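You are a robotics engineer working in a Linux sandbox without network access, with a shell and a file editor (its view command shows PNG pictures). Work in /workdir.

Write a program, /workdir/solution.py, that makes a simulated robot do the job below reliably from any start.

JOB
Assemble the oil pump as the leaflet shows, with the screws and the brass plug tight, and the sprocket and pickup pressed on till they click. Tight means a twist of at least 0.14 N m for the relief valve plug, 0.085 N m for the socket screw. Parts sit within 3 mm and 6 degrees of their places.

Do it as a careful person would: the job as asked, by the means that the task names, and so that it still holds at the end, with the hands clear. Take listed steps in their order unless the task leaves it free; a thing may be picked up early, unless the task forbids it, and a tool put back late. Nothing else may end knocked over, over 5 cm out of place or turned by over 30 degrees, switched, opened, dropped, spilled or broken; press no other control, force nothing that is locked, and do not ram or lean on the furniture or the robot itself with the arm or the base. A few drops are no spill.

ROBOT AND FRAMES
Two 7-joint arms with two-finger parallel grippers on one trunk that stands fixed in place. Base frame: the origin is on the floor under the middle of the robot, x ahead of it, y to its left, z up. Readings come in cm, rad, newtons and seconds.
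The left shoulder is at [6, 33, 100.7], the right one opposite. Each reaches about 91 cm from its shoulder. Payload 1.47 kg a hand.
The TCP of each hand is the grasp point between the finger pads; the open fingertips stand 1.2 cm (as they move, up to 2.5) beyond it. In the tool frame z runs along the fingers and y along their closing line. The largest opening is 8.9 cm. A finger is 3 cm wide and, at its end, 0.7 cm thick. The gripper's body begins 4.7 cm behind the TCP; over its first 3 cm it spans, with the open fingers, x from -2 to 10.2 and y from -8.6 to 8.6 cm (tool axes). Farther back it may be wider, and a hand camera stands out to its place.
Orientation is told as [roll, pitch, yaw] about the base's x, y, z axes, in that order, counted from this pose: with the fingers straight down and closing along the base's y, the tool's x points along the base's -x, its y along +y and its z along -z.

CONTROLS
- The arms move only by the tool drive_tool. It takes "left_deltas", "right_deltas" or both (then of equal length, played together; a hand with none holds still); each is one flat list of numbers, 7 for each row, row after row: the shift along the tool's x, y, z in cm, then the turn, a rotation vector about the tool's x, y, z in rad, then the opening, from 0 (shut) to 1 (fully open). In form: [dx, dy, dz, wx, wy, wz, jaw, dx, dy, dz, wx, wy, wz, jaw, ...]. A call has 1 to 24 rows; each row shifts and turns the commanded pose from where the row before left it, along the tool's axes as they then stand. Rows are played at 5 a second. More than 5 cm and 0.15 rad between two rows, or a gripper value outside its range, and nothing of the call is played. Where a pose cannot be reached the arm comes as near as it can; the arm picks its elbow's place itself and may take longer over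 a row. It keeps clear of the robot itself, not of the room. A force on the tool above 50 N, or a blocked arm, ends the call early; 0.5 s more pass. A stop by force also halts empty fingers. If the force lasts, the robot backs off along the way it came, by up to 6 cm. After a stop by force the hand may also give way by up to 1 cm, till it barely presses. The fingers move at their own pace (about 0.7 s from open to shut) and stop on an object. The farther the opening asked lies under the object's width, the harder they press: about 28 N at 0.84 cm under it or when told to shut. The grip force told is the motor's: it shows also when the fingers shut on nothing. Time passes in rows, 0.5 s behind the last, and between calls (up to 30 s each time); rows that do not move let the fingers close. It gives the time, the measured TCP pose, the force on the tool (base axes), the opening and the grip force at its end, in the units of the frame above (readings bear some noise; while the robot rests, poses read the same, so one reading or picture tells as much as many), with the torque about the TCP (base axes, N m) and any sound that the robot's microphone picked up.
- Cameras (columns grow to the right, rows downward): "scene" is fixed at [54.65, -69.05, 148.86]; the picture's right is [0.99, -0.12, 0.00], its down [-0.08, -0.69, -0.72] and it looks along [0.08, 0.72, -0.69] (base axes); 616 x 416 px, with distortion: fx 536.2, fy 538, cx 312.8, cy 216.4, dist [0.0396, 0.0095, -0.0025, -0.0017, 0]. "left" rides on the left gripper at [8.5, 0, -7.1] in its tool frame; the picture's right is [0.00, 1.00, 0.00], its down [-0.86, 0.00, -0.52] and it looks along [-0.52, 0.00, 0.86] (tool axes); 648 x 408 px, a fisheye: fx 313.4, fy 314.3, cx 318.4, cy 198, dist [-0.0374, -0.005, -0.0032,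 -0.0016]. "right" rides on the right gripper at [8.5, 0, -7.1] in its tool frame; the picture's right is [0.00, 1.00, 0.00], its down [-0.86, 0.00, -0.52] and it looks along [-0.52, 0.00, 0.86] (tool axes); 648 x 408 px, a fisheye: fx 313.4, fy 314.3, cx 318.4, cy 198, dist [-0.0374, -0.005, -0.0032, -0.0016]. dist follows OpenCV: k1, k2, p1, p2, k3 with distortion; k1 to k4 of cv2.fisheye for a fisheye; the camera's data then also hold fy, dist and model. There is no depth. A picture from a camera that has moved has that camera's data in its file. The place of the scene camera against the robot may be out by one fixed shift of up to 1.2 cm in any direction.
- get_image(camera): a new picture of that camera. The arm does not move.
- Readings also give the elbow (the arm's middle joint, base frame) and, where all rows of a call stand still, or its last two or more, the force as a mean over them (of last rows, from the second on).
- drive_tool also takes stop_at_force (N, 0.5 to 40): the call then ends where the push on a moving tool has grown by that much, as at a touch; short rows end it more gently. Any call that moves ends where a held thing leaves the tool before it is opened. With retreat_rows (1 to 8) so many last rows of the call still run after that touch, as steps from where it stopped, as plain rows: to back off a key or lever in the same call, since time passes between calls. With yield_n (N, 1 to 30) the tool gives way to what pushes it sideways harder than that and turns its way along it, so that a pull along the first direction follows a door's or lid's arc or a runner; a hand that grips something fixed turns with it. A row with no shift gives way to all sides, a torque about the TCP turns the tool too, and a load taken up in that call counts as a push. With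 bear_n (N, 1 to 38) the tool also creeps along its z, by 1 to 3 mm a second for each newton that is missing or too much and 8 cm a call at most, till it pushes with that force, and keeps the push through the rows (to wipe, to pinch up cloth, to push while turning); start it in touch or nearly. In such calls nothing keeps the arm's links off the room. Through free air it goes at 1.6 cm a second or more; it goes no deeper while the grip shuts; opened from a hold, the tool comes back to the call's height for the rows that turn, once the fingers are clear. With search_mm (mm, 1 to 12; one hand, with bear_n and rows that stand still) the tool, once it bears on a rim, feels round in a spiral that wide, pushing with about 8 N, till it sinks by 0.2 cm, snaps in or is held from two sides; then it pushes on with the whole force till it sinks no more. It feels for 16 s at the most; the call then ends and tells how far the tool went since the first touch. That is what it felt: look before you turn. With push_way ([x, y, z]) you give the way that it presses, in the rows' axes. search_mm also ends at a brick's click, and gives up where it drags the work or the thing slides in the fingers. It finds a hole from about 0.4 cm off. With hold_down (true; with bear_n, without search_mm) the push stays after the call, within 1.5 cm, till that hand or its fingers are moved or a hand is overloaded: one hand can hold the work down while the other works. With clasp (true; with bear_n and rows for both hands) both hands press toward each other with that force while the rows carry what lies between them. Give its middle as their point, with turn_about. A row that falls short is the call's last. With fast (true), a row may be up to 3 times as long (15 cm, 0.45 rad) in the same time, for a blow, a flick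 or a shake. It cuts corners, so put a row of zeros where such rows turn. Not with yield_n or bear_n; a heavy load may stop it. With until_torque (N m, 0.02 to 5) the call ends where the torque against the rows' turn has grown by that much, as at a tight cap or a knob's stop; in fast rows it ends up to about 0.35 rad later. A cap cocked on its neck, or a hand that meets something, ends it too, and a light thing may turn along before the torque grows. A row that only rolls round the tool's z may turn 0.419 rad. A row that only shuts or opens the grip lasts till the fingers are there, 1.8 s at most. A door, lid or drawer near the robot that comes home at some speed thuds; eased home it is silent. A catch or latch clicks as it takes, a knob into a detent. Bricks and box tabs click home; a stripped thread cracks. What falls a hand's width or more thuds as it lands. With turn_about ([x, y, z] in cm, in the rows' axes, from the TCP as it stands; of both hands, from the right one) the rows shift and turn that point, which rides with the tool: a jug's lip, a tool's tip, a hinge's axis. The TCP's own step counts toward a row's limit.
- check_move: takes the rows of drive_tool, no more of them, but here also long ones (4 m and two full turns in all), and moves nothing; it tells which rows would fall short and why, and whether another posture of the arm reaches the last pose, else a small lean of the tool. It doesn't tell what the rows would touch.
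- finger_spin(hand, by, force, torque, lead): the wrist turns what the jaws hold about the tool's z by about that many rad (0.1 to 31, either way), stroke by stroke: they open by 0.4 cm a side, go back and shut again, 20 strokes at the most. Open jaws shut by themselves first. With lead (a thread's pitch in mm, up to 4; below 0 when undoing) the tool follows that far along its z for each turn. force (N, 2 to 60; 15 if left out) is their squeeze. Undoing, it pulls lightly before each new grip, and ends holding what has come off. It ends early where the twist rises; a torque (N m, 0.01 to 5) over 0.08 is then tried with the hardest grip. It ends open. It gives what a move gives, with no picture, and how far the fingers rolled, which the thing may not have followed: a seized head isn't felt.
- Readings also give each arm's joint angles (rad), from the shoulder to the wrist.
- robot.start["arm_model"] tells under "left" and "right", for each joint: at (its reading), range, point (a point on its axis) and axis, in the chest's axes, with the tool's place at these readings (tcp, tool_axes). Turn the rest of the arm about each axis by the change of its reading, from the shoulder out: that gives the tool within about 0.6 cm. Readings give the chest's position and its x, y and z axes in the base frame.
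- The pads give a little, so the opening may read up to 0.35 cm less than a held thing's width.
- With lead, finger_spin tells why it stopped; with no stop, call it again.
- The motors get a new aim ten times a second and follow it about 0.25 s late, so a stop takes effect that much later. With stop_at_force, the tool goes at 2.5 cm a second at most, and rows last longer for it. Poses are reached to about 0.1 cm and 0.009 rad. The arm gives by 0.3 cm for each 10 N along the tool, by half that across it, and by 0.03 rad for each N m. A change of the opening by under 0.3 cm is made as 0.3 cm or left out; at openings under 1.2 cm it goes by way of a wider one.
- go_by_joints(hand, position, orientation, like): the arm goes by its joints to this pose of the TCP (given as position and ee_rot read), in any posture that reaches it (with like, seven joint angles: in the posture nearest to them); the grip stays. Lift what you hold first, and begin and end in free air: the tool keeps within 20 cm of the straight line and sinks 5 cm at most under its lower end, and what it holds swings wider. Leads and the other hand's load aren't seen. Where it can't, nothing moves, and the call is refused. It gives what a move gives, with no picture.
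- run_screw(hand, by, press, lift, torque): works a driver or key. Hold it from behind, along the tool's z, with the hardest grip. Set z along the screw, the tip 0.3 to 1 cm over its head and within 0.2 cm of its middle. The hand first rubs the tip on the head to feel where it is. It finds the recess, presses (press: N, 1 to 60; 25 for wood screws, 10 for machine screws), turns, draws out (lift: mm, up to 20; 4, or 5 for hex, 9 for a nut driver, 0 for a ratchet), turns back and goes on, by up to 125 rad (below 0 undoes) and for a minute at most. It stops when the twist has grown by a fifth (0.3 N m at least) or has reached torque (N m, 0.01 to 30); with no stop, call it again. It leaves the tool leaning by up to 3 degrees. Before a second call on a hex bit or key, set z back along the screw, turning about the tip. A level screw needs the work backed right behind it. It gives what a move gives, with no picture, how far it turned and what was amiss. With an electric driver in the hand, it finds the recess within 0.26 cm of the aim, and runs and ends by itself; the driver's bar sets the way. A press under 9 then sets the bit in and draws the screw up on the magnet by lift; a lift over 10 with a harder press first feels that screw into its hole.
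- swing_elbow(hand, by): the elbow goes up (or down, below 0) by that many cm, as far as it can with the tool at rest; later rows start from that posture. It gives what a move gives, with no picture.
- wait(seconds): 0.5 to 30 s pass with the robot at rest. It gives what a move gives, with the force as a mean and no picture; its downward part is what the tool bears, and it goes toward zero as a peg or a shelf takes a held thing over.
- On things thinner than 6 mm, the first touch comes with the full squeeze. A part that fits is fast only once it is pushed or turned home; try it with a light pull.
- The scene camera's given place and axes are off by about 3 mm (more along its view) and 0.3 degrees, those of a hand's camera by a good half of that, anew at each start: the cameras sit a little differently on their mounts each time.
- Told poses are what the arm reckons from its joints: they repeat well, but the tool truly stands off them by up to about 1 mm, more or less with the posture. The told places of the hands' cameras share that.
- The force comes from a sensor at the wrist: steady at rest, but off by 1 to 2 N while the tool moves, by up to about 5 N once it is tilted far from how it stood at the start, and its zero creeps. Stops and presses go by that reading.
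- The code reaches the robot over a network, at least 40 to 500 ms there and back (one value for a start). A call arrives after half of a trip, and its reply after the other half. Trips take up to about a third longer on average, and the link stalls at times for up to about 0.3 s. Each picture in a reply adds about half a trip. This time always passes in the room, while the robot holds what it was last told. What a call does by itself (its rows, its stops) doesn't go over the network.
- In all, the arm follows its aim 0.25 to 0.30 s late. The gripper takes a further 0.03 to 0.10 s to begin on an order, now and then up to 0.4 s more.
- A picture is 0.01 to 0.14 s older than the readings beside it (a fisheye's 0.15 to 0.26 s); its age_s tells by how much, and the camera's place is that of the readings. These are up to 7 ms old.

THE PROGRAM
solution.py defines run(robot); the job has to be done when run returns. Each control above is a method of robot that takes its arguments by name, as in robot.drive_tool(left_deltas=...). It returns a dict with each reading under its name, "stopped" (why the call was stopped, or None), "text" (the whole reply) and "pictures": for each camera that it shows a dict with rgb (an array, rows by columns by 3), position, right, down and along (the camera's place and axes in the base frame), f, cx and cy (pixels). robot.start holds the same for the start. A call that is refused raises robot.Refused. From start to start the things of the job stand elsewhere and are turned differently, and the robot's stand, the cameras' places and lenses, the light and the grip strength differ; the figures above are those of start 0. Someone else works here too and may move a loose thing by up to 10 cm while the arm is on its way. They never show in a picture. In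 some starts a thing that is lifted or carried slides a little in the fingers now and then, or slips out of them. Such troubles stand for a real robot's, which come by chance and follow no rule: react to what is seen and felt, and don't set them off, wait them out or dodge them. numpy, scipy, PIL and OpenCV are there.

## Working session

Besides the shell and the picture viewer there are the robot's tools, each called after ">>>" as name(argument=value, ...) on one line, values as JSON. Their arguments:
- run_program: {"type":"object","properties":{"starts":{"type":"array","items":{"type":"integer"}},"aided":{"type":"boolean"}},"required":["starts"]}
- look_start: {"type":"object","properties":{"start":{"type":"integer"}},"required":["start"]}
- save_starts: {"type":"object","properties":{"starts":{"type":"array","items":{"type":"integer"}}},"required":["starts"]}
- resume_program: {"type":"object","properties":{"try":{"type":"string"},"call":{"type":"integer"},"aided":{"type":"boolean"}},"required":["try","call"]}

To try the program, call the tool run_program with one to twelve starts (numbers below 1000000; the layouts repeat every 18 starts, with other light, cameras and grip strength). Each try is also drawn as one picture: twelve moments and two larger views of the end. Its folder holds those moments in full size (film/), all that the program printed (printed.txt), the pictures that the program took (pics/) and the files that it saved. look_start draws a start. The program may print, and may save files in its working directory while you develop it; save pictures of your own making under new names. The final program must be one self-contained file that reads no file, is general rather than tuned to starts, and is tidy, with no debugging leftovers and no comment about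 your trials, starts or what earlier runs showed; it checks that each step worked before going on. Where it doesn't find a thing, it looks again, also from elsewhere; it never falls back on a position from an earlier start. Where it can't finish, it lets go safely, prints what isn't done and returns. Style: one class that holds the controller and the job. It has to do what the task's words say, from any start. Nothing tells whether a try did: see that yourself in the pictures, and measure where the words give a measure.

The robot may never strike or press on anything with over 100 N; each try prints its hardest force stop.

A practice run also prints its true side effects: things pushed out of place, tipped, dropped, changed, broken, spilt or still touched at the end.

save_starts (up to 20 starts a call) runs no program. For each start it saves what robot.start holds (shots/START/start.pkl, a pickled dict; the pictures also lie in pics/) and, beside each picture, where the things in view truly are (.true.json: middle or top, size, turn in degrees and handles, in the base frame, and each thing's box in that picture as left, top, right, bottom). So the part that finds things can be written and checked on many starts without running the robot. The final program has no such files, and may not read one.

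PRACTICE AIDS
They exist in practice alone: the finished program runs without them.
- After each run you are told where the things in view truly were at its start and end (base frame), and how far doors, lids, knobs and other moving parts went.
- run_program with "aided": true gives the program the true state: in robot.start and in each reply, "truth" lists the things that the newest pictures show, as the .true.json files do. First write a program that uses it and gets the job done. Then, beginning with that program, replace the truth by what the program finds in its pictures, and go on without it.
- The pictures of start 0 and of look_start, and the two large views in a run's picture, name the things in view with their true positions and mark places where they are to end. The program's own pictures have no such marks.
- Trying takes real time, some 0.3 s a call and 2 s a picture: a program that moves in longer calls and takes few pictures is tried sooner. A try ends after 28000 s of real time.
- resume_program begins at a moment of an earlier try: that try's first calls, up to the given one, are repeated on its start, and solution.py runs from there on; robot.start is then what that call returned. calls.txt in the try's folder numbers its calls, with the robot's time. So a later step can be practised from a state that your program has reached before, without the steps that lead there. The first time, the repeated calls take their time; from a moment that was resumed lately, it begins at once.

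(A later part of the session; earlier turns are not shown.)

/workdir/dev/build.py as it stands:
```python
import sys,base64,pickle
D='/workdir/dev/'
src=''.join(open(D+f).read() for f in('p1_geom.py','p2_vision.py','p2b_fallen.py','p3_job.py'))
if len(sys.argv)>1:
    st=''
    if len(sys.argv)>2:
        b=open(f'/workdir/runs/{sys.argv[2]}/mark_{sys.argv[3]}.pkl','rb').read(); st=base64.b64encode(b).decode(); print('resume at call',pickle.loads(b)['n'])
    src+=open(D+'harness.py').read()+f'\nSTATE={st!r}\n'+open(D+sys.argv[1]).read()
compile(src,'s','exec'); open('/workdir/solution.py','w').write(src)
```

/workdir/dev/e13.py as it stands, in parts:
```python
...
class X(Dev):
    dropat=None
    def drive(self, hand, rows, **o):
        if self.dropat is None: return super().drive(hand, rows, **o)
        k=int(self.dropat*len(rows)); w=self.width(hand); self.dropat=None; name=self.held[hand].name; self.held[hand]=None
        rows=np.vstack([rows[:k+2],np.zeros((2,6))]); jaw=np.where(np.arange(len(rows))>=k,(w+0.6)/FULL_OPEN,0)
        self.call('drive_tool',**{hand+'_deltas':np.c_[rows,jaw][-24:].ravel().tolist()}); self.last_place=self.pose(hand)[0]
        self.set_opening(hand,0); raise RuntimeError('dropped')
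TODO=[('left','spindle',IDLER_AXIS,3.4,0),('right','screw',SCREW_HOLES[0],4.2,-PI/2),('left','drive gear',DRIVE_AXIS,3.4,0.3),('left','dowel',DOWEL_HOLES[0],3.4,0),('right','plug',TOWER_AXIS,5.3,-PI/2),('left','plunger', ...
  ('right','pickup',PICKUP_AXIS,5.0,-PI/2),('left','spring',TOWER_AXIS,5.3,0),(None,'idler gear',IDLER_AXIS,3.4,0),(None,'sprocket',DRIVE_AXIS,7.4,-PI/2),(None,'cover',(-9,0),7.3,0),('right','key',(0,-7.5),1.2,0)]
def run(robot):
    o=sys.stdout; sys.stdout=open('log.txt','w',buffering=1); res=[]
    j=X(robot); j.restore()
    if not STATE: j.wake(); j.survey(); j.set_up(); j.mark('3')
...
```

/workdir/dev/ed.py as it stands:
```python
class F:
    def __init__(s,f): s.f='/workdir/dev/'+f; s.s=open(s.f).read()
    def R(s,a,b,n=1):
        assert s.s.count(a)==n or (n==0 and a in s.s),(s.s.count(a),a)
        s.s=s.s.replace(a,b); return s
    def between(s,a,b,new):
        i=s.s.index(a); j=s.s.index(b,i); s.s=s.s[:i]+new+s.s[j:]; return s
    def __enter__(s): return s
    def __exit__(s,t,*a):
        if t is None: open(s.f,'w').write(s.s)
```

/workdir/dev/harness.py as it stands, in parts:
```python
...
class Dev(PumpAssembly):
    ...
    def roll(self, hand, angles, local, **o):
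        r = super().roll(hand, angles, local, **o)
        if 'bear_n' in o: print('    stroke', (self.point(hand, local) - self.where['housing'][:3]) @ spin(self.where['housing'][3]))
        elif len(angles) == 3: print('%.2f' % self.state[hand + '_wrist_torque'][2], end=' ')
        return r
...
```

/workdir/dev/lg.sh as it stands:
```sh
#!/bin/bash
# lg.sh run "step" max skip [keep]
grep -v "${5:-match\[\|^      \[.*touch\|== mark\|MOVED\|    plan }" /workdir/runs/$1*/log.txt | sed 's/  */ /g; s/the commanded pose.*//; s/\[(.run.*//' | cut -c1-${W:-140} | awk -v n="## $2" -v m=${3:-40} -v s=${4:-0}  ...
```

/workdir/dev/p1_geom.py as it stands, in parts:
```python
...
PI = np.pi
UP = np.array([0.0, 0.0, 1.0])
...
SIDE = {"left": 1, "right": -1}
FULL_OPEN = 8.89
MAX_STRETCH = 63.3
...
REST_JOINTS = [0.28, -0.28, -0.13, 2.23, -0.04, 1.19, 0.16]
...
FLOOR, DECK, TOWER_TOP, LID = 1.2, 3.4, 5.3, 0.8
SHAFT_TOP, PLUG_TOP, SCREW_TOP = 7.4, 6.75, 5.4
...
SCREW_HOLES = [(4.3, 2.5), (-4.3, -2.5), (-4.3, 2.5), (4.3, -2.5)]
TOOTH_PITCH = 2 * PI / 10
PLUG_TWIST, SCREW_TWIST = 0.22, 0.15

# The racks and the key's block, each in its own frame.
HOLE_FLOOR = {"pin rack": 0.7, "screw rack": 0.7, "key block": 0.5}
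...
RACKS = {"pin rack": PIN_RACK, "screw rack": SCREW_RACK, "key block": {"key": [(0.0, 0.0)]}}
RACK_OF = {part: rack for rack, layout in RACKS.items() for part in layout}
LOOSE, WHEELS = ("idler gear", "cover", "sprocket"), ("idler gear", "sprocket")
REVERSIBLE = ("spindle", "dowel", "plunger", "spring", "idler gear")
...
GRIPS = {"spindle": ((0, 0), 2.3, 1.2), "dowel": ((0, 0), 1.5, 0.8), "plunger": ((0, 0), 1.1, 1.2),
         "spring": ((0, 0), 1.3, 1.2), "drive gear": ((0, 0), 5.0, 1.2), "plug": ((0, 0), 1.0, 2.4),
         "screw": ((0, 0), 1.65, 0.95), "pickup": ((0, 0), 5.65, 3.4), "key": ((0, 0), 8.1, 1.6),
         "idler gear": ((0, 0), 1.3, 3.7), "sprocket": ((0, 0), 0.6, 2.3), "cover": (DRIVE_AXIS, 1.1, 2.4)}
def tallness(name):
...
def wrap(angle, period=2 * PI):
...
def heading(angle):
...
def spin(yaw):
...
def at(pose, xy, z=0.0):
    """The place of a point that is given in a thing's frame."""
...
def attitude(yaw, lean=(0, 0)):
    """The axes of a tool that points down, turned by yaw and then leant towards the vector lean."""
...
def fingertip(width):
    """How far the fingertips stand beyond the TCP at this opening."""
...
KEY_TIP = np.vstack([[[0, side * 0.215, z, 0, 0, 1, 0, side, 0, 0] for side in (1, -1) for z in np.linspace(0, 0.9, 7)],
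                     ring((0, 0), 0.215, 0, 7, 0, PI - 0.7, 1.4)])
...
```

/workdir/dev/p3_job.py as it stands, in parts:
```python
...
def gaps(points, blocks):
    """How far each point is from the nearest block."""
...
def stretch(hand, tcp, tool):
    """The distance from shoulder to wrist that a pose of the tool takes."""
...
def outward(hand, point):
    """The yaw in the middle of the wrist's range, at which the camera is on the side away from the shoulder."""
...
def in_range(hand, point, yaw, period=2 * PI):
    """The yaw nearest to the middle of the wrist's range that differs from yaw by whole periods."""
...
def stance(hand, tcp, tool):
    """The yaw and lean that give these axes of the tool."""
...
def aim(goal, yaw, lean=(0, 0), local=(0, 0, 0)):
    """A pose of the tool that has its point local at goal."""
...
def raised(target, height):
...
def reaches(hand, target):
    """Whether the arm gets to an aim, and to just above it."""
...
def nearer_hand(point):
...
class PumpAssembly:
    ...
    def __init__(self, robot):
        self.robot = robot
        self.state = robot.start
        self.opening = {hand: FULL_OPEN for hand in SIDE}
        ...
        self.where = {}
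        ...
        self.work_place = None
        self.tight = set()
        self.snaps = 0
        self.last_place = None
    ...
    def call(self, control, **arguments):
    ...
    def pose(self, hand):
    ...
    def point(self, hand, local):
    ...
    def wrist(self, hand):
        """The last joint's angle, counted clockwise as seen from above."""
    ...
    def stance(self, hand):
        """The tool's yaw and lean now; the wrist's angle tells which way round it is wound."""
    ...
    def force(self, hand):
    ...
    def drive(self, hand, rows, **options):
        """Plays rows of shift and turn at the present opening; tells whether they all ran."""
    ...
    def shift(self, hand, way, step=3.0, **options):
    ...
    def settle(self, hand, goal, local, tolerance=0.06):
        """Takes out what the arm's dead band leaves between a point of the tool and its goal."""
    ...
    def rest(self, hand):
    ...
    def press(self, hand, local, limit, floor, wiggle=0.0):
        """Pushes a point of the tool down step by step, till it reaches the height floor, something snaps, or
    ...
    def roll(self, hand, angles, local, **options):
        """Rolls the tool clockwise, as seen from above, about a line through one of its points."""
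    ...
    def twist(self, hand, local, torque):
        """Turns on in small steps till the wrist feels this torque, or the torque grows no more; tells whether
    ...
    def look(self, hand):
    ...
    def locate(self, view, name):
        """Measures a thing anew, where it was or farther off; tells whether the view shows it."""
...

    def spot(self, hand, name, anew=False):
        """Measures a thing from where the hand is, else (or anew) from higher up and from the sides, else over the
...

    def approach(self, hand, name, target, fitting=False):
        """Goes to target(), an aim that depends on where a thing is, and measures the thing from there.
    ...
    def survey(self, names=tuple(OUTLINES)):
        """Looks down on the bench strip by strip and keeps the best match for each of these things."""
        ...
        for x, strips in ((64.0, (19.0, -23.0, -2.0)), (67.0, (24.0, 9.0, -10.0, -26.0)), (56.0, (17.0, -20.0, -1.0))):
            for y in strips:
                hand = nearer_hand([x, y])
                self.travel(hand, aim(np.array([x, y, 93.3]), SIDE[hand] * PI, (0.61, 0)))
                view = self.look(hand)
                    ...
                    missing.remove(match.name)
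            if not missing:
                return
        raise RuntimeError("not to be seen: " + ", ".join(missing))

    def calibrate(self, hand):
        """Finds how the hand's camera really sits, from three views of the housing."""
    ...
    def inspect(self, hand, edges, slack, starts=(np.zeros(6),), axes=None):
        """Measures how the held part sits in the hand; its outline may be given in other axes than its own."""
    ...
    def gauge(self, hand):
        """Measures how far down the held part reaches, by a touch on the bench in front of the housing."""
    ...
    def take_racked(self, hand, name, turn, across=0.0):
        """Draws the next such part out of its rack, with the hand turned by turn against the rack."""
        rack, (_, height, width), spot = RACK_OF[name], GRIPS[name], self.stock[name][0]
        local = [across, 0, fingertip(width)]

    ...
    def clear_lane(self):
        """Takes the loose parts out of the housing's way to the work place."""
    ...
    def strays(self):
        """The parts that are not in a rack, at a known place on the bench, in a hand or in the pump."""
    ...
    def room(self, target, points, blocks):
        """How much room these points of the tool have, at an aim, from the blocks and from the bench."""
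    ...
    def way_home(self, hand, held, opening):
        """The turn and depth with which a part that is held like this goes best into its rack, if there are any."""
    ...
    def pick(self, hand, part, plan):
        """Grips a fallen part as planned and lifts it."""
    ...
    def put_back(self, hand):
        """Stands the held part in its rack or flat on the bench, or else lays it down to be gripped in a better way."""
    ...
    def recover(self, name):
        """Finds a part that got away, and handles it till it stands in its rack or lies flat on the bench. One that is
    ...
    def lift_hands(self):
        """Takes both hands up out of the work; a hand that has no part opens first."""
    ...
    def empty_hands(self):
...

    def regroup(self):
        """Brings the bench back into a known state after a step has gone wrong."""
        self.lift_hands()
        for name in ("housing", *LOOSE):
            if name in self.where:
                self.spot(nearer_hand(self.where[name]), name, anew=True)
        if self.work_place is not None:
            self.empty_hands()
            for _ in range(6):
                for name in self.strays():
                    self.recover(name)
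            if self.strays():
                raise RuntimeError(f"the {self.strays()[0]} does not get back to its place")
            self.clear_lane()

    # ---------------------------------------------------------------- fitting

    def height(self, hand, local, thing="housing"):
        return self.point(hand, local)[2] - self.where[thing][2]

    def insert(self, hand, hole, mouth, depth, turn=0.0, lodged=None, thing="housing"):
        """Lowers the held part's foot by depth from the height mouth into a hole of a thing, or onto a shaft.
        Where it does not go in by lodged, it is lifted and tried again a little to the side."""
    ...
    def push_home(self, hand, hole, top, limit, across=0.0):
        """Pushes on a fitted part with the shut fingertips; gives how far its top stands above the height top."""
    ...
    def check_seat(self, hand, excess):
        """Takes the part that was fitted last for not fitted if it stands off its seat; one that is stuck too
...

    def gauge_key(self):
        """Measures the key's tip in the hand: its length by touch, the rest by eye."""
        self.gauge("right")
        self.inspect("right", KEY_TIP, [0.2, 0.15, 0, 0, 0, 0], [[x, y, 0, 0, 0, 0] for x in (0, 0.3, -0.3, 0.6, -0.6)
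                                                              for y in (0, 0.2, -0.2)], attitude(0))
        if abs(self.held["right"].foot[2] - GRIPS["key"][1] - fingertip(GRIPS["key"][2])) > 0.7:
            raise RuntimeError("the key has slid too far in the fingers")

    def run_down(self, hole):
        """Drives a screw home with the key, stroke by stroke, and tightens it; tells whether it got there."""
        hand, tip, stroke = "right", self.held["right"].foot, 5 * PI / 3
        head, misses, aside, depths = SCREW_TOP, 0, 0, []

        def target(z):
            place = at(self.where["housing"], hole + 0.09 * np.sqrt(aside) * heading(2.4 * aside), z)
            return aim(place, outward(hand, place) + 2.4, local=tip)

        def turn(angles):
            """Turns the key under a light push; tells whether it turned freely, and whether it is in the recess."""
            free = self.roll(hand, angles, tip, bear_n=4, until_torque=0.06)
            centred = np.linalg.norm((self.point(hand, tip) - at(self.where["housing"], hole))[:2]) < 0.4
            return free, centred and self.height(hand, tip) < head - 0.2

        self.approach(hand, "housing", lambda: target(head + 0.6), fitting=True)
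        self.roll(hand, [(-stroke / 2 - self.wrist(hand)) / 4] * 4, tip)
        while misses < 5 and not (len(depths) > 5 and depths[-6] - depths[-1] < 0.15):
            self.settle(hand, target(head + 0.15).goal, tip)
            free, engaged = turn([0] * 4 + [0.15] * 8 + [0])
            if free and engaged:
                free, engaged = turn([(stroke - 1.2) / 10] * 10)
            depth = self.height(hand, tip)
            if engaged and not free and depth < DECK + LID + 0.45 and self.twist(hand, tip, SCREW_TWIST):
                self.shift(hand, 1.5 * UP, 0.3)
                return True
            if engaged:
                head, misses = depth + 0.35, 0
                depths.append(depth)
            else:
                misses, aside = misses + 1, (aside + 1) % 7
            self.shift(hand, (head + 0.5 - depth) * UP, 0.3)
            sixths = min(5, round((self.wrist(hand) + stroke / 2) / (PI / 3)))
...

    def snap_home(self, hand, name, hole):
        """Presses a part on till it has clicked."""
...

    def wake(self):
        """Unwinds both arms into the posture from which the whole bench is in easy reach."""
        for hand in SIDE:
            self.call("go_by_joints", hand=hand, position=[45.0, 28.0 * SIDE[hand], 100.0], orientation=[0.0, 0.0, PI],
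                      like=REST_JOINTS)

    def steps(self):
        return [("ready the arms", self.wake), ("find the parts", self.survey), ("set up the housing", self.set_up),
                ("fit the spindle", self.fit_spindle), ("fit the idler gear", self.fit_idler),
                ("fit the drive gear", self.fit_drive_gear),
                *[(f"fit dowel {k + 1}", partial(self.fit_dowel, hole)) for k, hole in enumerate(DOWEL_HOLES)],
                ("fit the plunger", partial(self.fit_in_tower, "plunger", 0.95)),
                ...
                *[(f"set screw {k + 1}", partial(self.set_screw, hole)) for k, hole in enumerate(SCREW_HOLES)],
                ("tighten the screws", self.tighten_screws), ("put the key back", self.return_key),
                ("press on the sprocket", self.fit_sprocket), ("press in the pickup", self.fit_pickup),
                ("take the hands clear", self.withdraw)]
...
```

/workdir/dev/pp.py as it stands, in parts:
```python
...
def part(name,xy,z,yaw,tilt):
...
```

```bash
cd /workdir/dev && cp p3_job.py old/p3_v30.py && cat > x1.py <<'E'
from ed import F
with F('p3_job.py') as f:
    f.between('    def gauge_key(self):','    def snap_home(', '''    def gauge_key(self):
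        """Measures the key's tip in the hand, its length by touch and the rest by eye; tells whether the key
        still sits deep enough in the fingers."""
        self.gauge("right")
        self.inspect("right", KEY_TIP, [0.2, 0.15, 0, 0, 0, 0], [[x, y, 0, 0, 0, 0] for x in (0, 0.3, -0.3, 0.6, -0.6)
                                                              for y in (0, 0.2, -0.2)], attitude(0))
        return np.linalg.norm(self.held["right"].foot - [0, 0, GRIPS["key"][1] + fingertip(GRIPS["key"][2])]) < 0.8

    def run_down(self, hole, aside):
        """Drives a screw home with the key for as long as each stroke takes it deeper; tells whether it got tight.
        The tip is first set on a little aside. Turning about the screw's axis then centres the key in the fingers."""
        hand, held, depths = "right", self.held["right"], [np.inf]
        axis = held.foot * UP

        def target():
            place = at(self.where["housing"], hole + aside, SCREW_TOP + 0.8)
            return aim(place, outward(hand, place) + 2.4, local=held.foot)

        def turn(local, spot, angles):
            rows = np.outer(angles, [0, 0, 0, 0, 0, 1.0])
            rows[0, :3] = (at(self.where["housing"], spot) - self.point(hand, local)) * [1, 1, 0] @ self.pose(hand)[1]
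            return self.drive(hand, rows, turn_about=list(local), bear_n=4, until_torque=0.06)

        self.approach(hand, "housing", target, fitting=True)
        self.roll(hand, [(-KEY_STROKE / 2 - self.wrist(hand)) / 4] * 4, held.foot)
        self.settle(hand, target().goal, held.foot)
        while True:
            free = (turn(held.foot, hole + aside, [0] * 5 + [0.15] * 8 + [0])
                    and turn(axis, hole, [0] + [(KEY_STROKE - 1.2) / 10] * 10))
            depths.append(self.height(hand, axis))
            tight = not free and 0 < depths[-1] - DECK - LID < 0.5 and self.twist(hand, held.foot, SCREW_TWIST)
            self.shift(hand, (1.1 + max(DECK + LID - depths[-1], 0)) * UP, 0.4)
            if tight or not DECK + LID + 0.08 < depths[-1] < depths[-2] - 0.03:
                return tight
            held.foot, aside = axis, np.zeros(2)
            sixths = min(5, round((self.wrist(hand) + KEY_STROKE / 2) / (PI / 3)))
            self.roll(hand, [-PI / 9] * 3 * sixths + [0], axis)

    def tighten_screw(self, hole):
        for tries in range(12):
            if not self.held["right"]:
                self.take_racked("right", "key", -PI / 2)
            if not self.gauge_key():
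                self.put_back("right")
            elif self.run_down(hole, 0.09 * np.sqrt(tries % 6) * heading(2.4 * tries)):
                return
        raise RuntimeError("the screw does not get tight")

    def return_key(self):
        if self.held["right"]:
            self.gauge_key()
            self.put_back("right")
        if not self.stock["key"]:
            raise RuntimeError("the key is not in its block")

''')
    f.R('''                ("tighten the screws", self.tighten_screws), ("put the key back", self.return_key),
''','''                *[(f"tighten screw {k + 1}", partial(self.tighten_screw, hole)) for k, hole in enumerate(SCREW_HOLES)],
                ("put the key back", self.return_key),
''')
    f.R('        self.tight = set()\n','')
    f.R('''        rack, (_, height, width), spot = RACK_OF[name], GRIPS[name], self.stock[name][0]
''','''        if not self.stock[name]:
            raise RuntimeError(f"there is no {name} in the {RACK_OF[name]}")
        rack, (_, height, width), spot = RACK_OF[name], GRIPS[name], self.stock[name][0]
''')
    f.between('    def spot(self','    def approach(','''    def glance(self, hand, name, turn=0.0):
        """Measures a thing from well above it; tells whether that worked."""
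        yaw = outward(hand, self.where[name]) + turn
        for back in (5, 9, 13):
            view = aim(at(self.where[name], (0, 0), 19.0) + back * np.append(heading(yaw), 0), yaw, -0.55 * heading(yaw))
            if reaches(hand, view):
                self.travel(hand, view)
                return self.locate(self.look(hand), name)
        return False

    def spot(self, hand, name, anew=False):
        """Measures a thing from where the hand is, else (or anew) from higher up and from the sides, else over the
        whole bench."""
        if (anew or not self.locate(self.look(hand), name)) and not any(self.glance(hand, name, turn) for turn in (0, 1.0, -1.0)):
            del self.where[name]
            self.survey([name])

''')
    f.between('    def regroup(self):','    # ---------------------------------------------------------------- fitting','''    def regroup(self):
        """Brings the bench and the arms back into a known state after a step has gone wrong."""
        self.lift_hands()
        self.wake()
        if self.work_place is None:
            return self.where.clear()
        if "housing" not in self.where:
            self.survey([name for name in ("housing", *RACKS) if name not in self.where])
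        self.spot(nearer_hand(self.where["housing"]), "housing", anew=True)
        for name in LOOSE:
            if name in self.where:
                self.glance(nearer_hand(self.where[name]), name)
        self.empty_hands()
        for _ in range(6):
            for name in self.strays():
                self.recover(name)
                self.wake()
        if self.strays():
            raise RuntimeError(f"the {self.strays()[0]} does not get back to its place")
        self.clear_lane()

''')
    f.R('''        if "housing" not in self.where:
            self.survey([name for name in ("housing", *RACKS) if name not in self.where])
''','''        self.survey([name for name in ("housing", *RACKS) if name not in self.where])
''')
    f.R('''            for y in strips:
                hand = nearer_hand([x, y])
''','''            if not missing:
                return
            for y in strips:
                hand = nearer_hand([x, y])
''')
    f.R('''            if not missing:
                return
        raise RuntimeError("not to be seen: " + ", ".join(missing))
''','''        if missing:
            raise RuntimeError("not to be seen: " + ", ".join(missing))
''')
    f.between('    def wake(self):','    def steps(','''    def wake(self):
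        """Unwinds each empty arm into the posture from which the whole bench is in easy reach."""
        for hand in SIDE:
            if not self.held[hand]:
                place, home = self.pose(hand)[0], np.array([45.0, 28.0 * SIDE[hand], 100.0])
                if place[2] < 95:
                    self.travel(hand, aim(home, *self.stance(hand)))
                self.call("go_by_joints", hand=hand, position=list(home), orientation=[0.0, 0.0, PI], like=REST_JOINTS)
                self.busy = None if self.busy == hand else self.busy

''')
with F('p1_geom.py') as f:
    f.R('"key": ((0, 0), 8.1, 1.6)','"key": ((0, 0), 7.3, 1.6)')
    f.R('PLUG_TWIST, SCREW_TWIST = 0.22, 0.15\n','PLUG_TWIST, SCREW_TWIST = 0.22, 0.15\nKEY_STROKE = 5 * PI / 3\n')
with F('harness.py') as f:
    f.R('''        if 'bear_n' in o: print('    stroke', (self.point(hand, local) - self.where['housing'][:3]) @ spin(self.where['housing'][3]))
        elif len(angles) == 3:''','''        if len(angles) == 3:''')
    f.R('''    def calibrate(self''','''    def drive(self, hand, rows, **o):
        r = super().drive(hand, rows, **o)
        if 'bear_n' in o: print('    stroke', (self.point(hand, o['turn_about']) - self.where['housing'][:3]) @ spin(self.where['housing'][3]), self.force(hand))
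        return r
    def travel(self, hand, target, *a, **o):
        try: super().travel(hand, target, *a, **o)
        except RuntimeError:
            print('   travel', hand, target.tcp, '%.2f' % (target.yaw - outward(hand, target.tcp)), target.lean, 'at', self.pose(hand)[0], self.stance(hand), self.state[hand + '_joint angles'], self.state['text'][:300]); raise
        q = self.state[hand + '_joint angles']
        if abs(q[4]) > 1.4 or abs(q[5]) < 0.25 or abs(q[2]) > 1.5: print('    posture', hand, np.array(q))
    def calibrate(self''')
E
python3 x1.py && grep -n "6.9" p3_job.py
python3 build.py full.py 030_start109 6
```

```text
745:        axis, height, width = ((0, 0), 6.9, 0.46) if name == "key" else GRIPS[name]
resume at call 374
```

```bash
cd /workdir/dev && cat > build.py <<'E'
import sys,base64,pickle
D='/workdir/dev/'
src=''.join(open(D+f).read() for f in('p1_geom.py','p2_vision.py','p2b_fallen.py','p3_job.py'))
if len(sys.argv)>1:
    st={}
    for run,mark in zip(sys.argv[2::2],sys.argv[3::2]):
        b=open(f'/workdir/runs/{run}/mark_{mark}.pkl','rb').read(); n=pickle.loads(b)['n']
        t=float([l for l in open(f'/workdir/runs/{run}/calls.txt') if l.split()[0]==str(n)][0].split()[1])
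        st[t]=base64.b64encode(b).decode(); print('resume',run,'at call',n,'t',t)
    src+=open(D+'harness.py').read()+f'\nSTATE={st!r}\n'+open(D+sys.argv[1]).read()
compile(src,'s','exec'); open('/workdir/solution.py','w').write(src)
E
python3 - <<'E'
import sys; sys.path.insert(0,'/workdir/dev')
from ed import F
with F('harness.py') as f:
    f.R("if STATE:","if STATE and self.state['clock'] > 1:")
    f.R("base64.b64decode(STATE)","base64.b64decode(STATE[min(STATE, key=lambda t: abs(t - self.state['clock']))])")
E
python3 build.py full.py 030_start109 6 030_start105 16
```

```text
resume 030_start109 at call 374 t 671.4
resume 030_start105 at call 598 t 943.4
```

>>> resume_program(try="030_start105", call=598, aided=true)

```text
start 105: the program ran to its end; ended at 1993 s after 522 calls; force stops 0; side effects: none; picture: runs/032_start105/film.png
truly, at the start (base frame, cm): pump housing middle [71.2, -2.6, 76.7], turned -77.0 degrees; dowel pin middle [59.0, 23.0, 75.9], turned -90.0 degrees; dowel pin middle [59.0, 19.0, 75.9], turned -90.0 degrees; idler spindle middle [59.0, 14.5, 76.2], turned -90.0 degrees; idler gear middle [81.1, 9.8, 75.1], turned -123.0 degrees; drive gear middle [64.0, 14.5, 78.2], turned -90.0 degrees; relief plunger middle [64.0, 23.0, 75.6], turned -90.0 degrees; relief spring middle [64.0, 19.0, 75.8], turned -90.0 degrees; pump cover middle [72.3, 25.3, 75.3], turned -74.0 degrees; socket screw middle [58.9, -18.1, 75.8], turned -90.0 degrees; socket screw middle [58.9, -21.7, 75.8], turned -90.0 degrees; socket screw middle [58.9, -25.3, 75.8], turned -90.0 degrees; socket screw middle [58.9, -28.9, 75.8], turned -90.0 degrees; relief valve plug middle [63.9, -18.7, 75.8], turned -90.0 degrees; drive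 sprocket middle [82.7, -6.9, 74.8], turned -66.0 degrees; oil pickup middle [63.9, -23.9, 77.9], turned -90.0 degrees
truly, at the end (base frame, cm): pump housing middle [59.6, -2.6, 76.7], turned -93.0 degrees; dowel pin middle [59.9, 3.1, 77.6], turned -84.0 degrees; dowel pin middle [59.4, -5.7, 77.6], turned -96.0 degrees; drive gear middle [59.7, 0.4, 77.9], turned -79.0 degrees; pump cover middle [59.6, -1.2, 78.7], turned -93.0 degrees; socket screw middle [61.9, -5.7, 77.7], turned -112.0 degrees; socket screw middle [57.4, 3.2, 77.7], turned -107.0 degrees; socket screw middle [62.4, 2.9, 77.7], turned -112.0 degrees; socket screw middle [56.9, -5.4, 77.7], turned -108.0 degrees; relief valve plug middle [59.3, -7.8, 79.7], turned -152.0 degrees; drive sprocket middle [59.7, 0.4, 81.0], turned 23.0 degrees; oil pickup middle [57.5, -2.5, 80.8], turned -93.0 degrees; yellow scrap tray middle [72.5, 45.5, 75.5], turned -90.0 degrees; t-handle hex key middle [81.2, -33.4, 74.8], turned 80.0 degrees
ALL DONE ['put the key back: the key is not in its block (905)', 'put the key back: the right hand met something on its way to the key (939)']
```

>>> resume_program(try="030_start109", call=374, aided=true)

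```text
start 109: the program ran to its end; ended at 1034 s after 233 calls; force stops 0; side effects: op dowel is still touched; picture: runs/033_start109/film.png
truly, at the start (base frame, cm): pump housing middle [70.2, -1.7, 76.7], turned -85.0 degrees; dowel pin middle [59.0, 23.0, 75.9], turned -90.0 degrees; dowel pin middle [59.0, 19.0, 75.9], turned -90.0 degrees; idler spindle middle [59.0, 14.5, 76.2], turned -90.0 degrees; idler gear middle [80.3, -0.6, 75.1], turned -87.0 degrees; drive gear middle [64.0, 14.5, 78.2], turned -90.0 degrees; relief plunger middle [64.0, 23.0, 75.6], turned -90.0 degrees; relief spring middle [64.0, 19.0, 75.8], turned -90.0 degrees; pump cover middle [83.4, 10.1, 75.3], turned -77.0 degrees; socket screw middle [58.9, -18.1, 75.8], turned -90.0 degrees; socket screw middle [58.9, -21.7, 75.8], turned -90.0 degrees; socket screw middle [58.9, -25.3, 75.8], turned -90.0 degrees; relief valve plug middle [63.9, -18.7, 75.8], turned -90.0 degrees; drive sprocket middle [73.1, -12.6, 74.8], turned -81.0 degrees; oil pickup middle [63.9, -23.9, 77.9], turned -90.0 degrees; pad pin middle [59.0, 60.7, 75.9], turned 0.0 degrees
truly, at the end (base frame, cm): pump housing middle [60.1, -2.2, 76.7], turned -90.0 degrees; dowel pin middle [59.0, 23.0, 75.9], turned -90.0 degrees; dowel pin middle [60.3, -4.8, 83.3], turned 82.0 degrees; idler spindle middle [60.1, -2.5, 75.8], turned -146.0 degrees; idler gear middle [60.1, -2.5, 76.3], turned -126.0 degrees; drive gear middle [60.1, 0.7, 77.9], turned -72.0 degrees; relief plunger middle [64.0, 23.0, 75.6], turned -90.0 degrees; relief spring middle [64.0, 19.0, 75.8], turned -90.0 degrees; pump cover middle [83.4, 10.1, 75.3], turned -77.0 degrees; socket screw middle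 [58.9, -18.1, 75.8], turned -90.0 degrees; socket screw middle [58.9, -21.7, 75.8], turned -90.0 degrees; socket screw middle [58.9, -25.3, 75.8], turned -90.0 degrees; socket screw middle [58.9, -28.9, 75.8], turned -90.0 degrees; relief valve plug middle [63.9, -18.7, 75.8], turned -90.0 degrees; drive sprocket middle [73.1, -12.6, 74.8], turned -81.0 degrees; oil pickup middle [63.9, -23.9, 77.9], turned -90.0 degrees
FAIL ['fit dowel 1: the left arm fell short of its aim (389)', 'fit dowel 1: the left arm fell short of its aim (430)', 'fit dowel 1: the left arm fell short of its aim (472)', 'fit dowel 1: the left arm fell short of its aim (510)', 'fit dowel 1: the left arm fell short of its aim (569)', 'fit dowel 1: the left arm fell short of its aim (607)']
```

```bash
cd /workdir/dev; W=420 ./lg.sh 033_start109 "fit dowel 1" 14 0; sed -n 380,392p /workdir/runs/033_start109/calls.txt | cut -c1-100
```

```text
## fit dowel 1
 posture left [ 2.41 -0.89 -1.95 1.85 -0.94 1.1 2.4 ]
 grip left dowel 0.81 [0.41 0.06 0.22] [-0.92 0. 4. ]
 true[386 684s] dowel [-0.03 0.08 0.03] tilt 2 w 0.81 F 27.6
 travel left [60.06 -4.34 82.37] 2.18 [-0. 0.] at [60.12 -3.88 86.02] (np.float64(4.71618130717292), array([-0., -0.])) [3.058, -1.312, -1.646, 1.197, -1.299, 1.595, 2.681] clock: 689.9
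left_position: [60.12, -3.88, 86.02]
left_ee_rot: [-0.004, -0.002, -1.567]
left_contact_force: [0.7, 0.3, -0.4]
left_wrist_torque: [-0.04, 0.1, 0.01]
left_grip_width: 0.81
left_gripper_force: 28.1
left_joint angles: [3.058, -1.312, -1.646, 1.197, -1.299, 1.595, 2.681]
left_elbow: [34.79
!! fit dowel 1: the left arm fell short of its aim (389) 
380 677.8 s drive_tool
381 679.7 s drive_tool
382 680.6 s drive_tool
383 681.7 s drive_tool
384 682.8 s wait
385 683.9 s wait
386 684.0 s get_image
387 685.4 s drive_tool
388 686.8 s drive_tool
389 689.9 s drive_tool
390 691.0 s wait
391 692.5 s drive_tool
392 693.7 s go_by_joints
```

```bash
cd /workdir/dev && grep -v "match\[\|MOVED\|touch \|== mark" /workdir/runs/032_start105/log.txt | sed 's/  */ /g; s/the commanded pose.*//; s/\[(.run.*//' | awk '/^ stroke/{n++; if(n%2==0||1){printf "%s ", $0; next}} {print}' | sed -E 's/ stroke \[ ?(-?[0-9.]+) +(-?[0-9.]+) +(-?[0-9.]+) ?\] \[[^]]*\]/ \3/g' | cut -c1-230 | head -90
```

```text
## tighten screw 1
 grip right key 1.56 [ 0.09 -0.15 -0.86] [-0. 0. 9.79]
 true[608 955s] key [0.14 0.05 0.04] tilt 2 w 1.56 F 28.3
 gauge [0. 0. 0.04]
 inspect [0.03 0.05 9.83] [0.03 0.05 0. ] [0. 0. 0.]
 5.23  4.97  true[627 990s] key [ 0.18 -0.13 -0.03] tilt 1 w 1.56 F 27.8
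 4.92  4.85  4.84  4.77  4.73  4.65  true[640 1029s] key [ 0.18 0.05 -0.03] tilt 2 w 1.56 F 27.7
 4.65  4.56  4.57  4.49  4.45  4.4  4.39  [654 1071s] drive_tool stopped in row 5 (right hand): the torque grew by the amount asked 
 4.36 -0.05 0.01 0.00 0.07 0.08 0.12 0.13 0.15 twist True 9 z 4.36
## tighten screw 2
 gauge [-0. 0. -0.07]
 inspect [ 0.02 -0.06 9.76] [ 0.02 -0.06 0. ] [0. 0. 0.]
 5.28  4.95  5.18  5.13  gauge [-0. 0. -0.01]
 inspect [ 0.05 -0.12 9.75] [ 0.05 -0.12 0. ] [0. 0. 0.]
 5.24  4.83  4.78  4.72  4.71  4.62  4.61  4.53  4.53  4.45  4.42  [717 1213s] drive_tool stopped in row 11 (right hand): the torque grew by the amount asked 
 4.37 0.00 0.00 0.00 0.02 0.10 0.13 0.13 0.16 twist True 9 z 4.36
## tighten screw 3
 gauge [ 0. -0. -0.08]
 inspect [ 0.09 -0.11 9.67] [ 0.09 -0.11 0. ] [0. 0. 0.]
 true[738 1247s] key [0.04 0.11 0.04] tilt 1 w 1.56 F 28.1
 5.4  4.97  true[744 1262s] key [0.21 0.01 0.06] tilt 1 w 1.56 F 27.9
 4.95  4.88  4.87  4.8  4.78  4.68  4.71  4.62  4.61  4.53  4.52  4.44  true[768 1334s] key [ 0.19 -0. 0.53] tilt 4 w 1.6 F 27.8
 5.32  4.91  true[775 1352s] key [ 0.13 -0.03 -0. ] tilt 4 w 1.6 F 28.2
 gauge [0. 0. 0.46]
 inspect [-0.14 -0.14 10.12] [-0.14 -0.14 0. ] [0. 0. 0.]
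 true[778 1359s] key [0.36 0.22 0.01] tilt 3 w 1.6 F 28.3
 true[782 1366s] key [0.31 0.05 0.09] tilt 4 w 1.6 F 28.0
 4.8  [785 1372s] drive_tool stopped in row 7 (right hand): the torque grew by the amount asked 
 4.42 -0.05 0.00 0.00 0.06 0.09 0.14 0.13 0.17 twist True 9 z 4.42
## tighten screw 4
 gauge [ 0. -0. -0.01]
 inspect [-0.16 0.09 10.11] [-0.02 0.22 0. ] [0. 0. 0.]
 true[807 1406s] key [ 0.36 -0.12 0.05] tilt 4 w 1.6 F 27.9
 5.07  4.99  true[813 1419s] key [0.16 0.03 0.02] tilt 4 w 1.6 F 27.7
 5.36  5.12  gauge [-0. -0. 0.04]
 inspect [-0.2 -0.13 10.15] [-0.2 -0.13 0. ] [0. 0. 0.]
 true[823 1443s] key [ 0.39 0.16 -0. ] tilt 4 w 1.6 F 28.5
 4.91  4.83  true[831 1461s] key [ 0.2 0.06 -0.01] tilt 3 w 1.56 F 27.6
 5.17  5.19  gauge [ 0. -0. -0.01]
 inspect [-0.13 0.01 10.14] [-0.13 0.01 0. ] [0. 0. 0.]
 true[844 1490s] key [ 0.33 -0.05 -0.04] tilt 4 w 1.56 F 27.9
 5.08  4.8  4.76  true[852 1512s] key [ 0.17 0.05 -0.03] tilt 3 w 1.56 F 27.3
 4.7  4.71  4.63  4.61  4.55  4.89  4.69  gauge [-0. 0. -0.02]
 inspect [-0.02 0.01 10.12] [-0.02 0.01 0. ] [0. 0. 0.]
 4.86  4.45  4.82  [883 1591s] drive_tool stopped in row 11 (right hand): the torque grew by the amount asked 
 4.39 -0.06 0.01 0.01 0.11 0.14 0.19 twist True 7 z 4.38
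 true[891 1600s] key [ 0.26 -0.1 -0.1 ] tilt 3 w 1.56 F 27.9
## put the key back
 gauge [-0. 0. -0.03]
 inspect [-0.01 -0.09 10.09] [-0.01 -0.09 0. ] [0. 0. 0.]
 true[899 1619s] key [ 0.28 0.1 -0.05] tilt 57 w 1.56 F 28.2
 true[900 1620s] key [ 0.31 0.11 -0.04] tilt 69 w 1.56 F 28.2
 laid [52.7 -8. 76.39] pitch 72
!! put the key back: the key is not in its block (905) 
 posture right [ 0.48 0.12 0.05 2.26 -0.04 0.22 0.04]
 round[927] key [52.7 -8. 75. ] 0.83 [ 52.77 -10.93 77.45] tilt 69 TRUE ([52.9, -7.6, 76.1], 68)
 round[937] key [ 52.77 -10.93 77.45] 0.83 [ 52.75 -10.95 77.45] tilt 69 TRUE ([52.9, -7.6, 76.1], 68)
 plan_pick right aside 1.0 pitch 0 [-1.25 0. 2.16] open 1.4 True 2s
!! put the key back: the right hand met something on its way to the key (939) 
 posture right [ 0.46 0.12 0.07 2.25 -0.01 0.23 0.01]
 [953 1720s] drive_tool {'heard': 'thud'}
 round[961] key [ 52.75 -10.95 75. ] 0.00
 round[971] key [ 57. -21. 75.] 0.00
 round[981] key [57. 0. 75.] 0.00
 round[991] key [ 71. -21. 75.] 0.46 [78.51 2.82 77.41] tilt 69 TRUE ([83.7, 1.0, 74.8], 90)
 round[1001] key [78.51 2.82 77.41] 0.62 [80.34 0.4 74.8 ] tilt 87 TRUE ([83.7, 1.0, 74.8], 90)
 plan_pick right aside -0.2 pitch 45 [-1.25 0. 2.16] open 1.4 True 0s
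 posture right [ 0.5 1.13 -0.15 1.13 -0.39 0.13 0.63]
 grip right key 0.49 [-0.01 0.42 -0.33] [ 3.57 -0.02 7.54]
 true[1014 1839s] key [-0.05 -0. -0.35] tilt 90 w 0.49 F 26.9
 true[1017 1848s] key [-0.06 0.05 -0.33] tilt 3 w 0.49 F 26.4
 press 4 0.14 3.67 -> 3.65 [ 0.3 -0.2 0.7]
 inserted key block 0.47 of 2.50 calls 6 [ 0.04 -0.02]
## press on the sprocket
 plan right sprocket -168.0 [31. 7.] False
 plan right sprocket -169.0 [31. 6.] False
 plan right sprocket -169.0 [31. 6.] False
 plan right sprocket -169.0 [31. 6.] False
 grip right sprocket 2.13 [-0.3 -0.22 -0.5 ] [-1.35 0. 3.28]
 true[1039 1880s] sprocket [ 0.02 0.04 -0.02] tilt 1 w 2.13 F 27.6
 posture right [ 0.44 0.73 -0.12 1.81 -0.1 0.04 0.27]
 plan right sprocket -258.0 [ 0. -0.] True
 plan right sprocket -258.0 [ 0. -0.] True
 plan right sprocket -258.0 [ 0. -0.] True
 plan right sprocket -258.0 [ 0. -0.] True
 grip right sprocket 2.13 [-0.14 0.26 -0.33] [ 0. -0. 3.03]
 true[1057 1905s] sprocket [-0.02 -0.04 0. ] tilt 0 w 2.13 F 27.5
 inspect [ 0.04 -0.07 2.95] [ 0.04 -0.07 -0.08] [-0. 0. -0.]
 true[1065 1917s] sprocket [-0.14 0.1 0.13] tilt 1 w 2.13 F 27.8
 inserted housing 0.93 of 1.05 calls 5 [0.07 0.07]
```

```bash
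cd /workdir/dev && cat > x1.py <<'E'
from ed import F
with F('p3_job.py') as f:
    f.R('''def reaches(hand, target):
    """Whether the arm gets to an aim, and to just above it."""
    return (abs(target.yaw - outward(hand, target.tcp)) < 2.7
            and max(stretch(hand, target.tcp + [[0, 0, 0], [0, 0, 5]], target.tool)) < MAX_STRETCH)
''','''def reaches(hand, target, rise=5.0):
    """Whether the arm gets to an aim, and to the same aim raised by rise."""
    return (abs(target.yaw - outward(hand, target.tcp)) < 2.7
            and max(stretch(hand, target.tcp + np.outer([0, rise], UP), target.tool)) < MAX_STRETCH)
''')
    f.R('''        self.busy = None
        self.travel(hand, aim(np.array([48.0, 30.0 * SIDE[hand], 96.0]), SIDE[hand] * PI))
        self.busy = None
''','''        busy, self.busy = self.busy, None
        self.travel(hand, aim(np.array([55.0 if self.held[hand] else 48.0, 30.0 * SIDE[hand], 96.0]), SIDE[hand] * PI))
        self.busy = None if busy == hand else busy
''')
    f.between('    def wake(self):','    def steps(','''    def wake(self):
        """Unwinds each empty arm into the posture from which the whole bench is in easy reach."""
        for hand in ("right", "left"):
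            if not self.held[hand]:
                if self.pose(hand)[0][2] < 95:
                    self.rest(hand)
                self.call("go_by_joints", hand=hand, position=[45.0, 28.0 * SIDE[hand], 100.0], orientation=[0.0, 0.0, PI],
                          like=REST_JOINTS)

''')
    f.R('''        self.empty_hands()
        for _ in range(6):
''','''        self.empty_hands()
        self.wake()
        for _ in range(6):
''')
    f.R('''            if reaches(hand, target):
                depth = min(deepest''','''            if reaches(hand, raised(target, -2.0), 0):
                depth = min(deepest''')
    f.R('''                    ways.append((min(depth, 1.5) + min(aside, 0.7) - 0.1 * abs(wrap(turn, PI)) * (held.name == "key")
                                 - 0.02 * abs(target.yaw - outward(hand, pose)), turn, depth))
''','''                    askew = abs(wrap(turn, PI)) + abs(wrap(turn)) / 3 if held.name == "key" else 0
                    ways.append((min(depth, 1.5) + min(aside, 0.7) - 0.1 * askew - 0.02 * abs(target.yaw - outward(hand, pose)),
                                 turn, depth))
''')
    f.R('min(way[1] - 0.25, 0.45), rack)','min(way[1] - 0.25, 0.6 * way[1], 1.2), rack)')
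    f.R('''                plan.body, plan.frame, plan.proper = body, (origin, axes), square''','''                plan.body, plan.frame, plan.proper = body, (origin, axes), square''')
    f.R('''                if (reaches(hand, plan) and self.room(plan, body, blocks) > 0.03
                        and gaps((body - plan.held.foot) @ plan.held.axes, own).min() > 0.1):
''','''                if reaches(hand, plan) and fits(plan, 0):
''')
    f.R('''        if name in REVERSIBLE:
            ends.append((part.origin + tallness(name) * part.axes[:, 2], part.axes * [1, -1, -1]))
''','''        if name in REVERSIBLE:
            ends.append((part.origin + tallness(name) * part.axes[:, 2], part.axes * [1, -1, -1]))

        def fits(plan, rise):
            return (self.room(raised(plan, rise), plan.body, blocks) > 0.03
                    and gaps((plan.body + rise * plan.tool[2] - plan.held.foot) @ plan.held.axes, own).min() > 0.1)

        def open_from_above(plans):
            return (plan for plan in plans if all(fits(plan, rise) for rise in np.arange(0.6, 4, 0.6)))

''')
    f.between('        for plan in sorted((plan for plan in plans if plan.proper)','    def pick(','''        proper = sorted((plan for plan in plans if plan.proper), key=lambda plan: 0.3 * plan.held.axes[2, 2] - plan.merit)
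        for plan in islice(open_from_above(proper), 40):
            if name not in RACK_OF or self.way_home(hand, plan.held, plan.opening):
                return plan
        for plan in plans:
            plan.proper = False
        return next(open_from_above(sorted(plans, key=lambda plan: -plan.merit)), None)

''')
    f.between('    def push_home(','    def check_seat(','''    def push_home(self, hand, hole, top, limit, across=0.0, thing="housing"):
        """Pushes on a fitted part with the shut fingertips; gives how far its top stands above the height top."""
        def target():
            pose = self.where[thing]
            return aim(at(pose, hole, top + 1.6), in_range(hand, pose, pose[3]), local=local)

        local = np.array([across, 0, fingertip(0)])
        if np.linalg.norm(self.point(hand, local) - target().goal) > 9:
            self.opening[hand] = FULL_OPEN
            self.approach(hand, thing, lambda: raised(target(), 4.0 if thing == "housing" else 0))
        self.opening[hand] = 0
        self.travel(hand, target())
        if not self.shift(hand, -2.1 * UP, 0.15, stop_at_force=4) and limit:
            self.press(hand, local, limit, self.where[thing][2] + top - 0.4)
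        excess = self.height(hand, local, thing) - top
        self.shift(hand, 2.0 * UP)
        return excess

''')
    f.R('''        if not self.stock["key"]:
            raise RuntimeError("the key is not in its block")
''','''        if self.stock["key"] and abs(self.push_home("right", (0, 0), HOLE_FLOOR["key block"] + tallness("key"), 0,
                                                    thing="key block")) > 0.4:
            self.stock["key"].pop()
        if not self.stock["key"]:
            raise RuntimeError("the key is not in its block")
''')
with F('p1_geom.py') as f:
    f.R('from itertools import product','from itertools import islice, product')
with F('harness.py') as f:
    f.R('''def push_home(self, hand, hole, top, limit, across=0.0):
        r = super().push_home(hand, hole, top, limit, across);''','''def push_home(self, *a, **o):
        r = super().push_home(*a, **o);''')
    f.R(", self.state['text'][:300]); raise","); raise")
    f.R("if abs(q[4]) > 1.4 or abs(q[5]) < 0.25 or abs(q[2]) > 1.5:","if abs(q[4]) > 1.4 or abs(q[2]) > 1.5:")
E
python3 x1.py && cat > t1.py <<'E'
from dv import *
for z in (78,78.3,79):
  for L in (9.8,10.6):
    print(z,L,stretch('right',np.array([75.55,-26.5,z+L]),attitude(0)))
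print(stretch('right',np.array([75.55,-26.5,74+10.9+1.6+2.4]),attitude(0)))
E
python3 t1.py; grep -n "key block" /workdir/runs/032_start105/log.txt | head -5; grep -n "def way_home" -A16 p3_job.py
```

```text
78 9.8 63.36154760626399
78 10.6 63.51539746440117
78.3 9.8 63.41810242399924
78.3 10.6 63.57559056006368
79 9.8 63.5553751862174
79 10.6 63.72131287929383
63.57559056006368
2:    match[601] key block 1.0 [ 75.48 -26.53  74.06   0.  ] 1.00 1.47
176:   inserted key block 0.47 of 2.50 calls 6 [ 0.04 -0.02]
726:    def way_home(self, hand, held, opening):
727-        """The turn and depth with which a part that is held like this goes best into its rack, if there are any."""
728-        rack, body, blocks, ways = RACK_OF[held.name], hand_points(opening), self.blocks(), []
729-        pose, deepest = self.where[rack], tallness(rack) - HOLE_FLOOR[rack] - 0.05
730-        for turn in np.add.outer([0, PI], [0, 0.2, -0.2, 0.45, -0.45]).ravel() if held.name == "key" else np.arange(24) * PI / 12:
731-            target = poise(hand, held, at(pose, self.home(held.name), tallness(rack)), pose[3] + turn)
732-            if reaches(hand, raised(target, -2.0), 0):
733-                depth = min(deepest, max((depth for depth in (0.2, 0.35, 0.55, 0.75, 1.5, 2.5, deepest)
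734-                                          if self.room(raised(target, -depth), body, blocks) > 0.05), default=-9))
735-                aside = self.room(raised(target, 0.8), body, blocks)
736-                if depth > 0:
737-                    askew = abs(wrap(turn, PI)) + abs(wrap(turn)) / 3 if held.name == "key" else 0
738-                    ways.append((min(depth, 1.5) + min(aside, 0.7) - 0.1 * askew - 0.02 * abs(target.yaw - outward(hand, pose)),
739-                                 turn, depth))
740-        return max(ways)[1:] if ways else None
741-
742-    def plan_pick(self, hand, part):
```

```bash
cd /workdir/dev && cat > x1.py <<'E'
from ed import F
with F('p3_job.py') as f:
    f.R('def reaches(hand, target, rise=5.0):','def reaches(hand, target, rise=5.0, limit=MAX_STRETCH):')
    f.R('np.outer([0, rise], UP), target.tool)) < MAX_STRETCH)','np.outer([0, rise], UP), target.tool)) < limit)')
    f.R('reaches(hand, raised(target, -2.0), 0)','reaches(hand, target, 0, FULL_STRETCH)')
with F('p1_geom.py') as f:
    f.R('MAX_STRETCH = 63.3','MAX_STRETCH, FULL_STRETCH = 63.3, 63.6')
E
python3 x1.py; python3 build.py full.py 032_start105 20
```

```text
resume 032_start105 at call 892 t 1601.6
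```

>>> resume_program(try="032_start105", call=892, aided=true)

```text
start 105: the program ran to its end; ended at 2944 s after 798 calls; force stops 1, the hardest at 77 N; side effects: none; picture: runs/034_start105/film.png
truly, at the start (base frame, cm): pump housing middle [71.2, -2.6, 76.7], turned -77.0 degrees; dowel pin middle [59.0, 23.0, 75.9], turned -90.0 degrees; dowel pin middle [59.0, 19.0, 75.9], turned -90.0 degrees; idler spindle middle [59.0, 14.5, 76.2], turned -90.0 degrees; idler gear middle [81.1, 9.8, 75.1], turned -123.0 degrees; drive gear middle [64.0, 14.5, 78.2], turned -90.0 degrees; relief plunger middle [64.0, 23.0, 75.6], turned -90.0 degrees; relief spring middle [64.0, 19.0, 75.8], turned -90.0 degrees; pump cover middle [72.3, 25.3, 75.3], turned -74.0 degrees; socket screw middle [58.9, -18.1, 75.8], turned -90.0 degrees; socket screw middle [58.9, -21.7, 75.8], turned -90.0 degrees; socket screw middle [58.9, -25.3, 75.8], turned -90.0 degrees; socket screw middle [58.9, -28.9, 75.8], turned -90.0 degrees; relief valve plug middle [63.9, -18.7, 75.8], turned -90.0 degrees; drive sprocket middle [82.7, -6.9, 74.8], turned -66.0 degrees; oil pickup middle [63.9, -23.9, 77.9], turned -90.0 degrees
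truly, at the end (base frame, cm): pump housing middle [59.7, -2.5, 76.7], turned -93.0 degrees; dowel pin middle [60.0, 3.3, 77.6], turned -84.0 degrees; dowel pin middle [59.5, -5.5, 77.6], turned -96.0 degrees; drive gear middle [59.8, 0.5, 77.9], turned -80.0 degrees; pump cover middle [59.7, -1.2, 78.7], turned -93.0 degrees; socket screw middle [62.0, -5.6, 77.7], turned -59.0 degrees; socket screw middle [57.5, 3.3, 78.3], turned -77.0 degrees; socket screw middle [62.5, 3.0, 78.3], turned -96.0 degrees; socket screw middle [57.0, -5.3, 78.3], turned -92.0 degrees; relief valve plug middle [59.4, -7.7, 79.7], turned -152.0 degrees; drive sprocket middle [59.8, 0.5, 81.0], turned 0.0 degrees; oil pickup middle [57.6, -2.5, 80.8], turned -15.0 degrees; t-handle hex key middle [75.3, -26.7, 79.7], turned 60.0 degrees; yellow scrap tray middle [72.5, 45.5, 75.5], turned -90.0 degrees
ALL DONE ['put the key back: the key slipped out of the right hand (893)', 'put the key back: the key slipped out of the right hand (951)', 'put the key back: the key is not in its block (1127)', 'put the key back: the key is not in its block (1363)', 'put the key back: the key slipped out of the right hand (1409)', 'press in the pickup: the right hand did not get hold of the pickup (1585)']
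```

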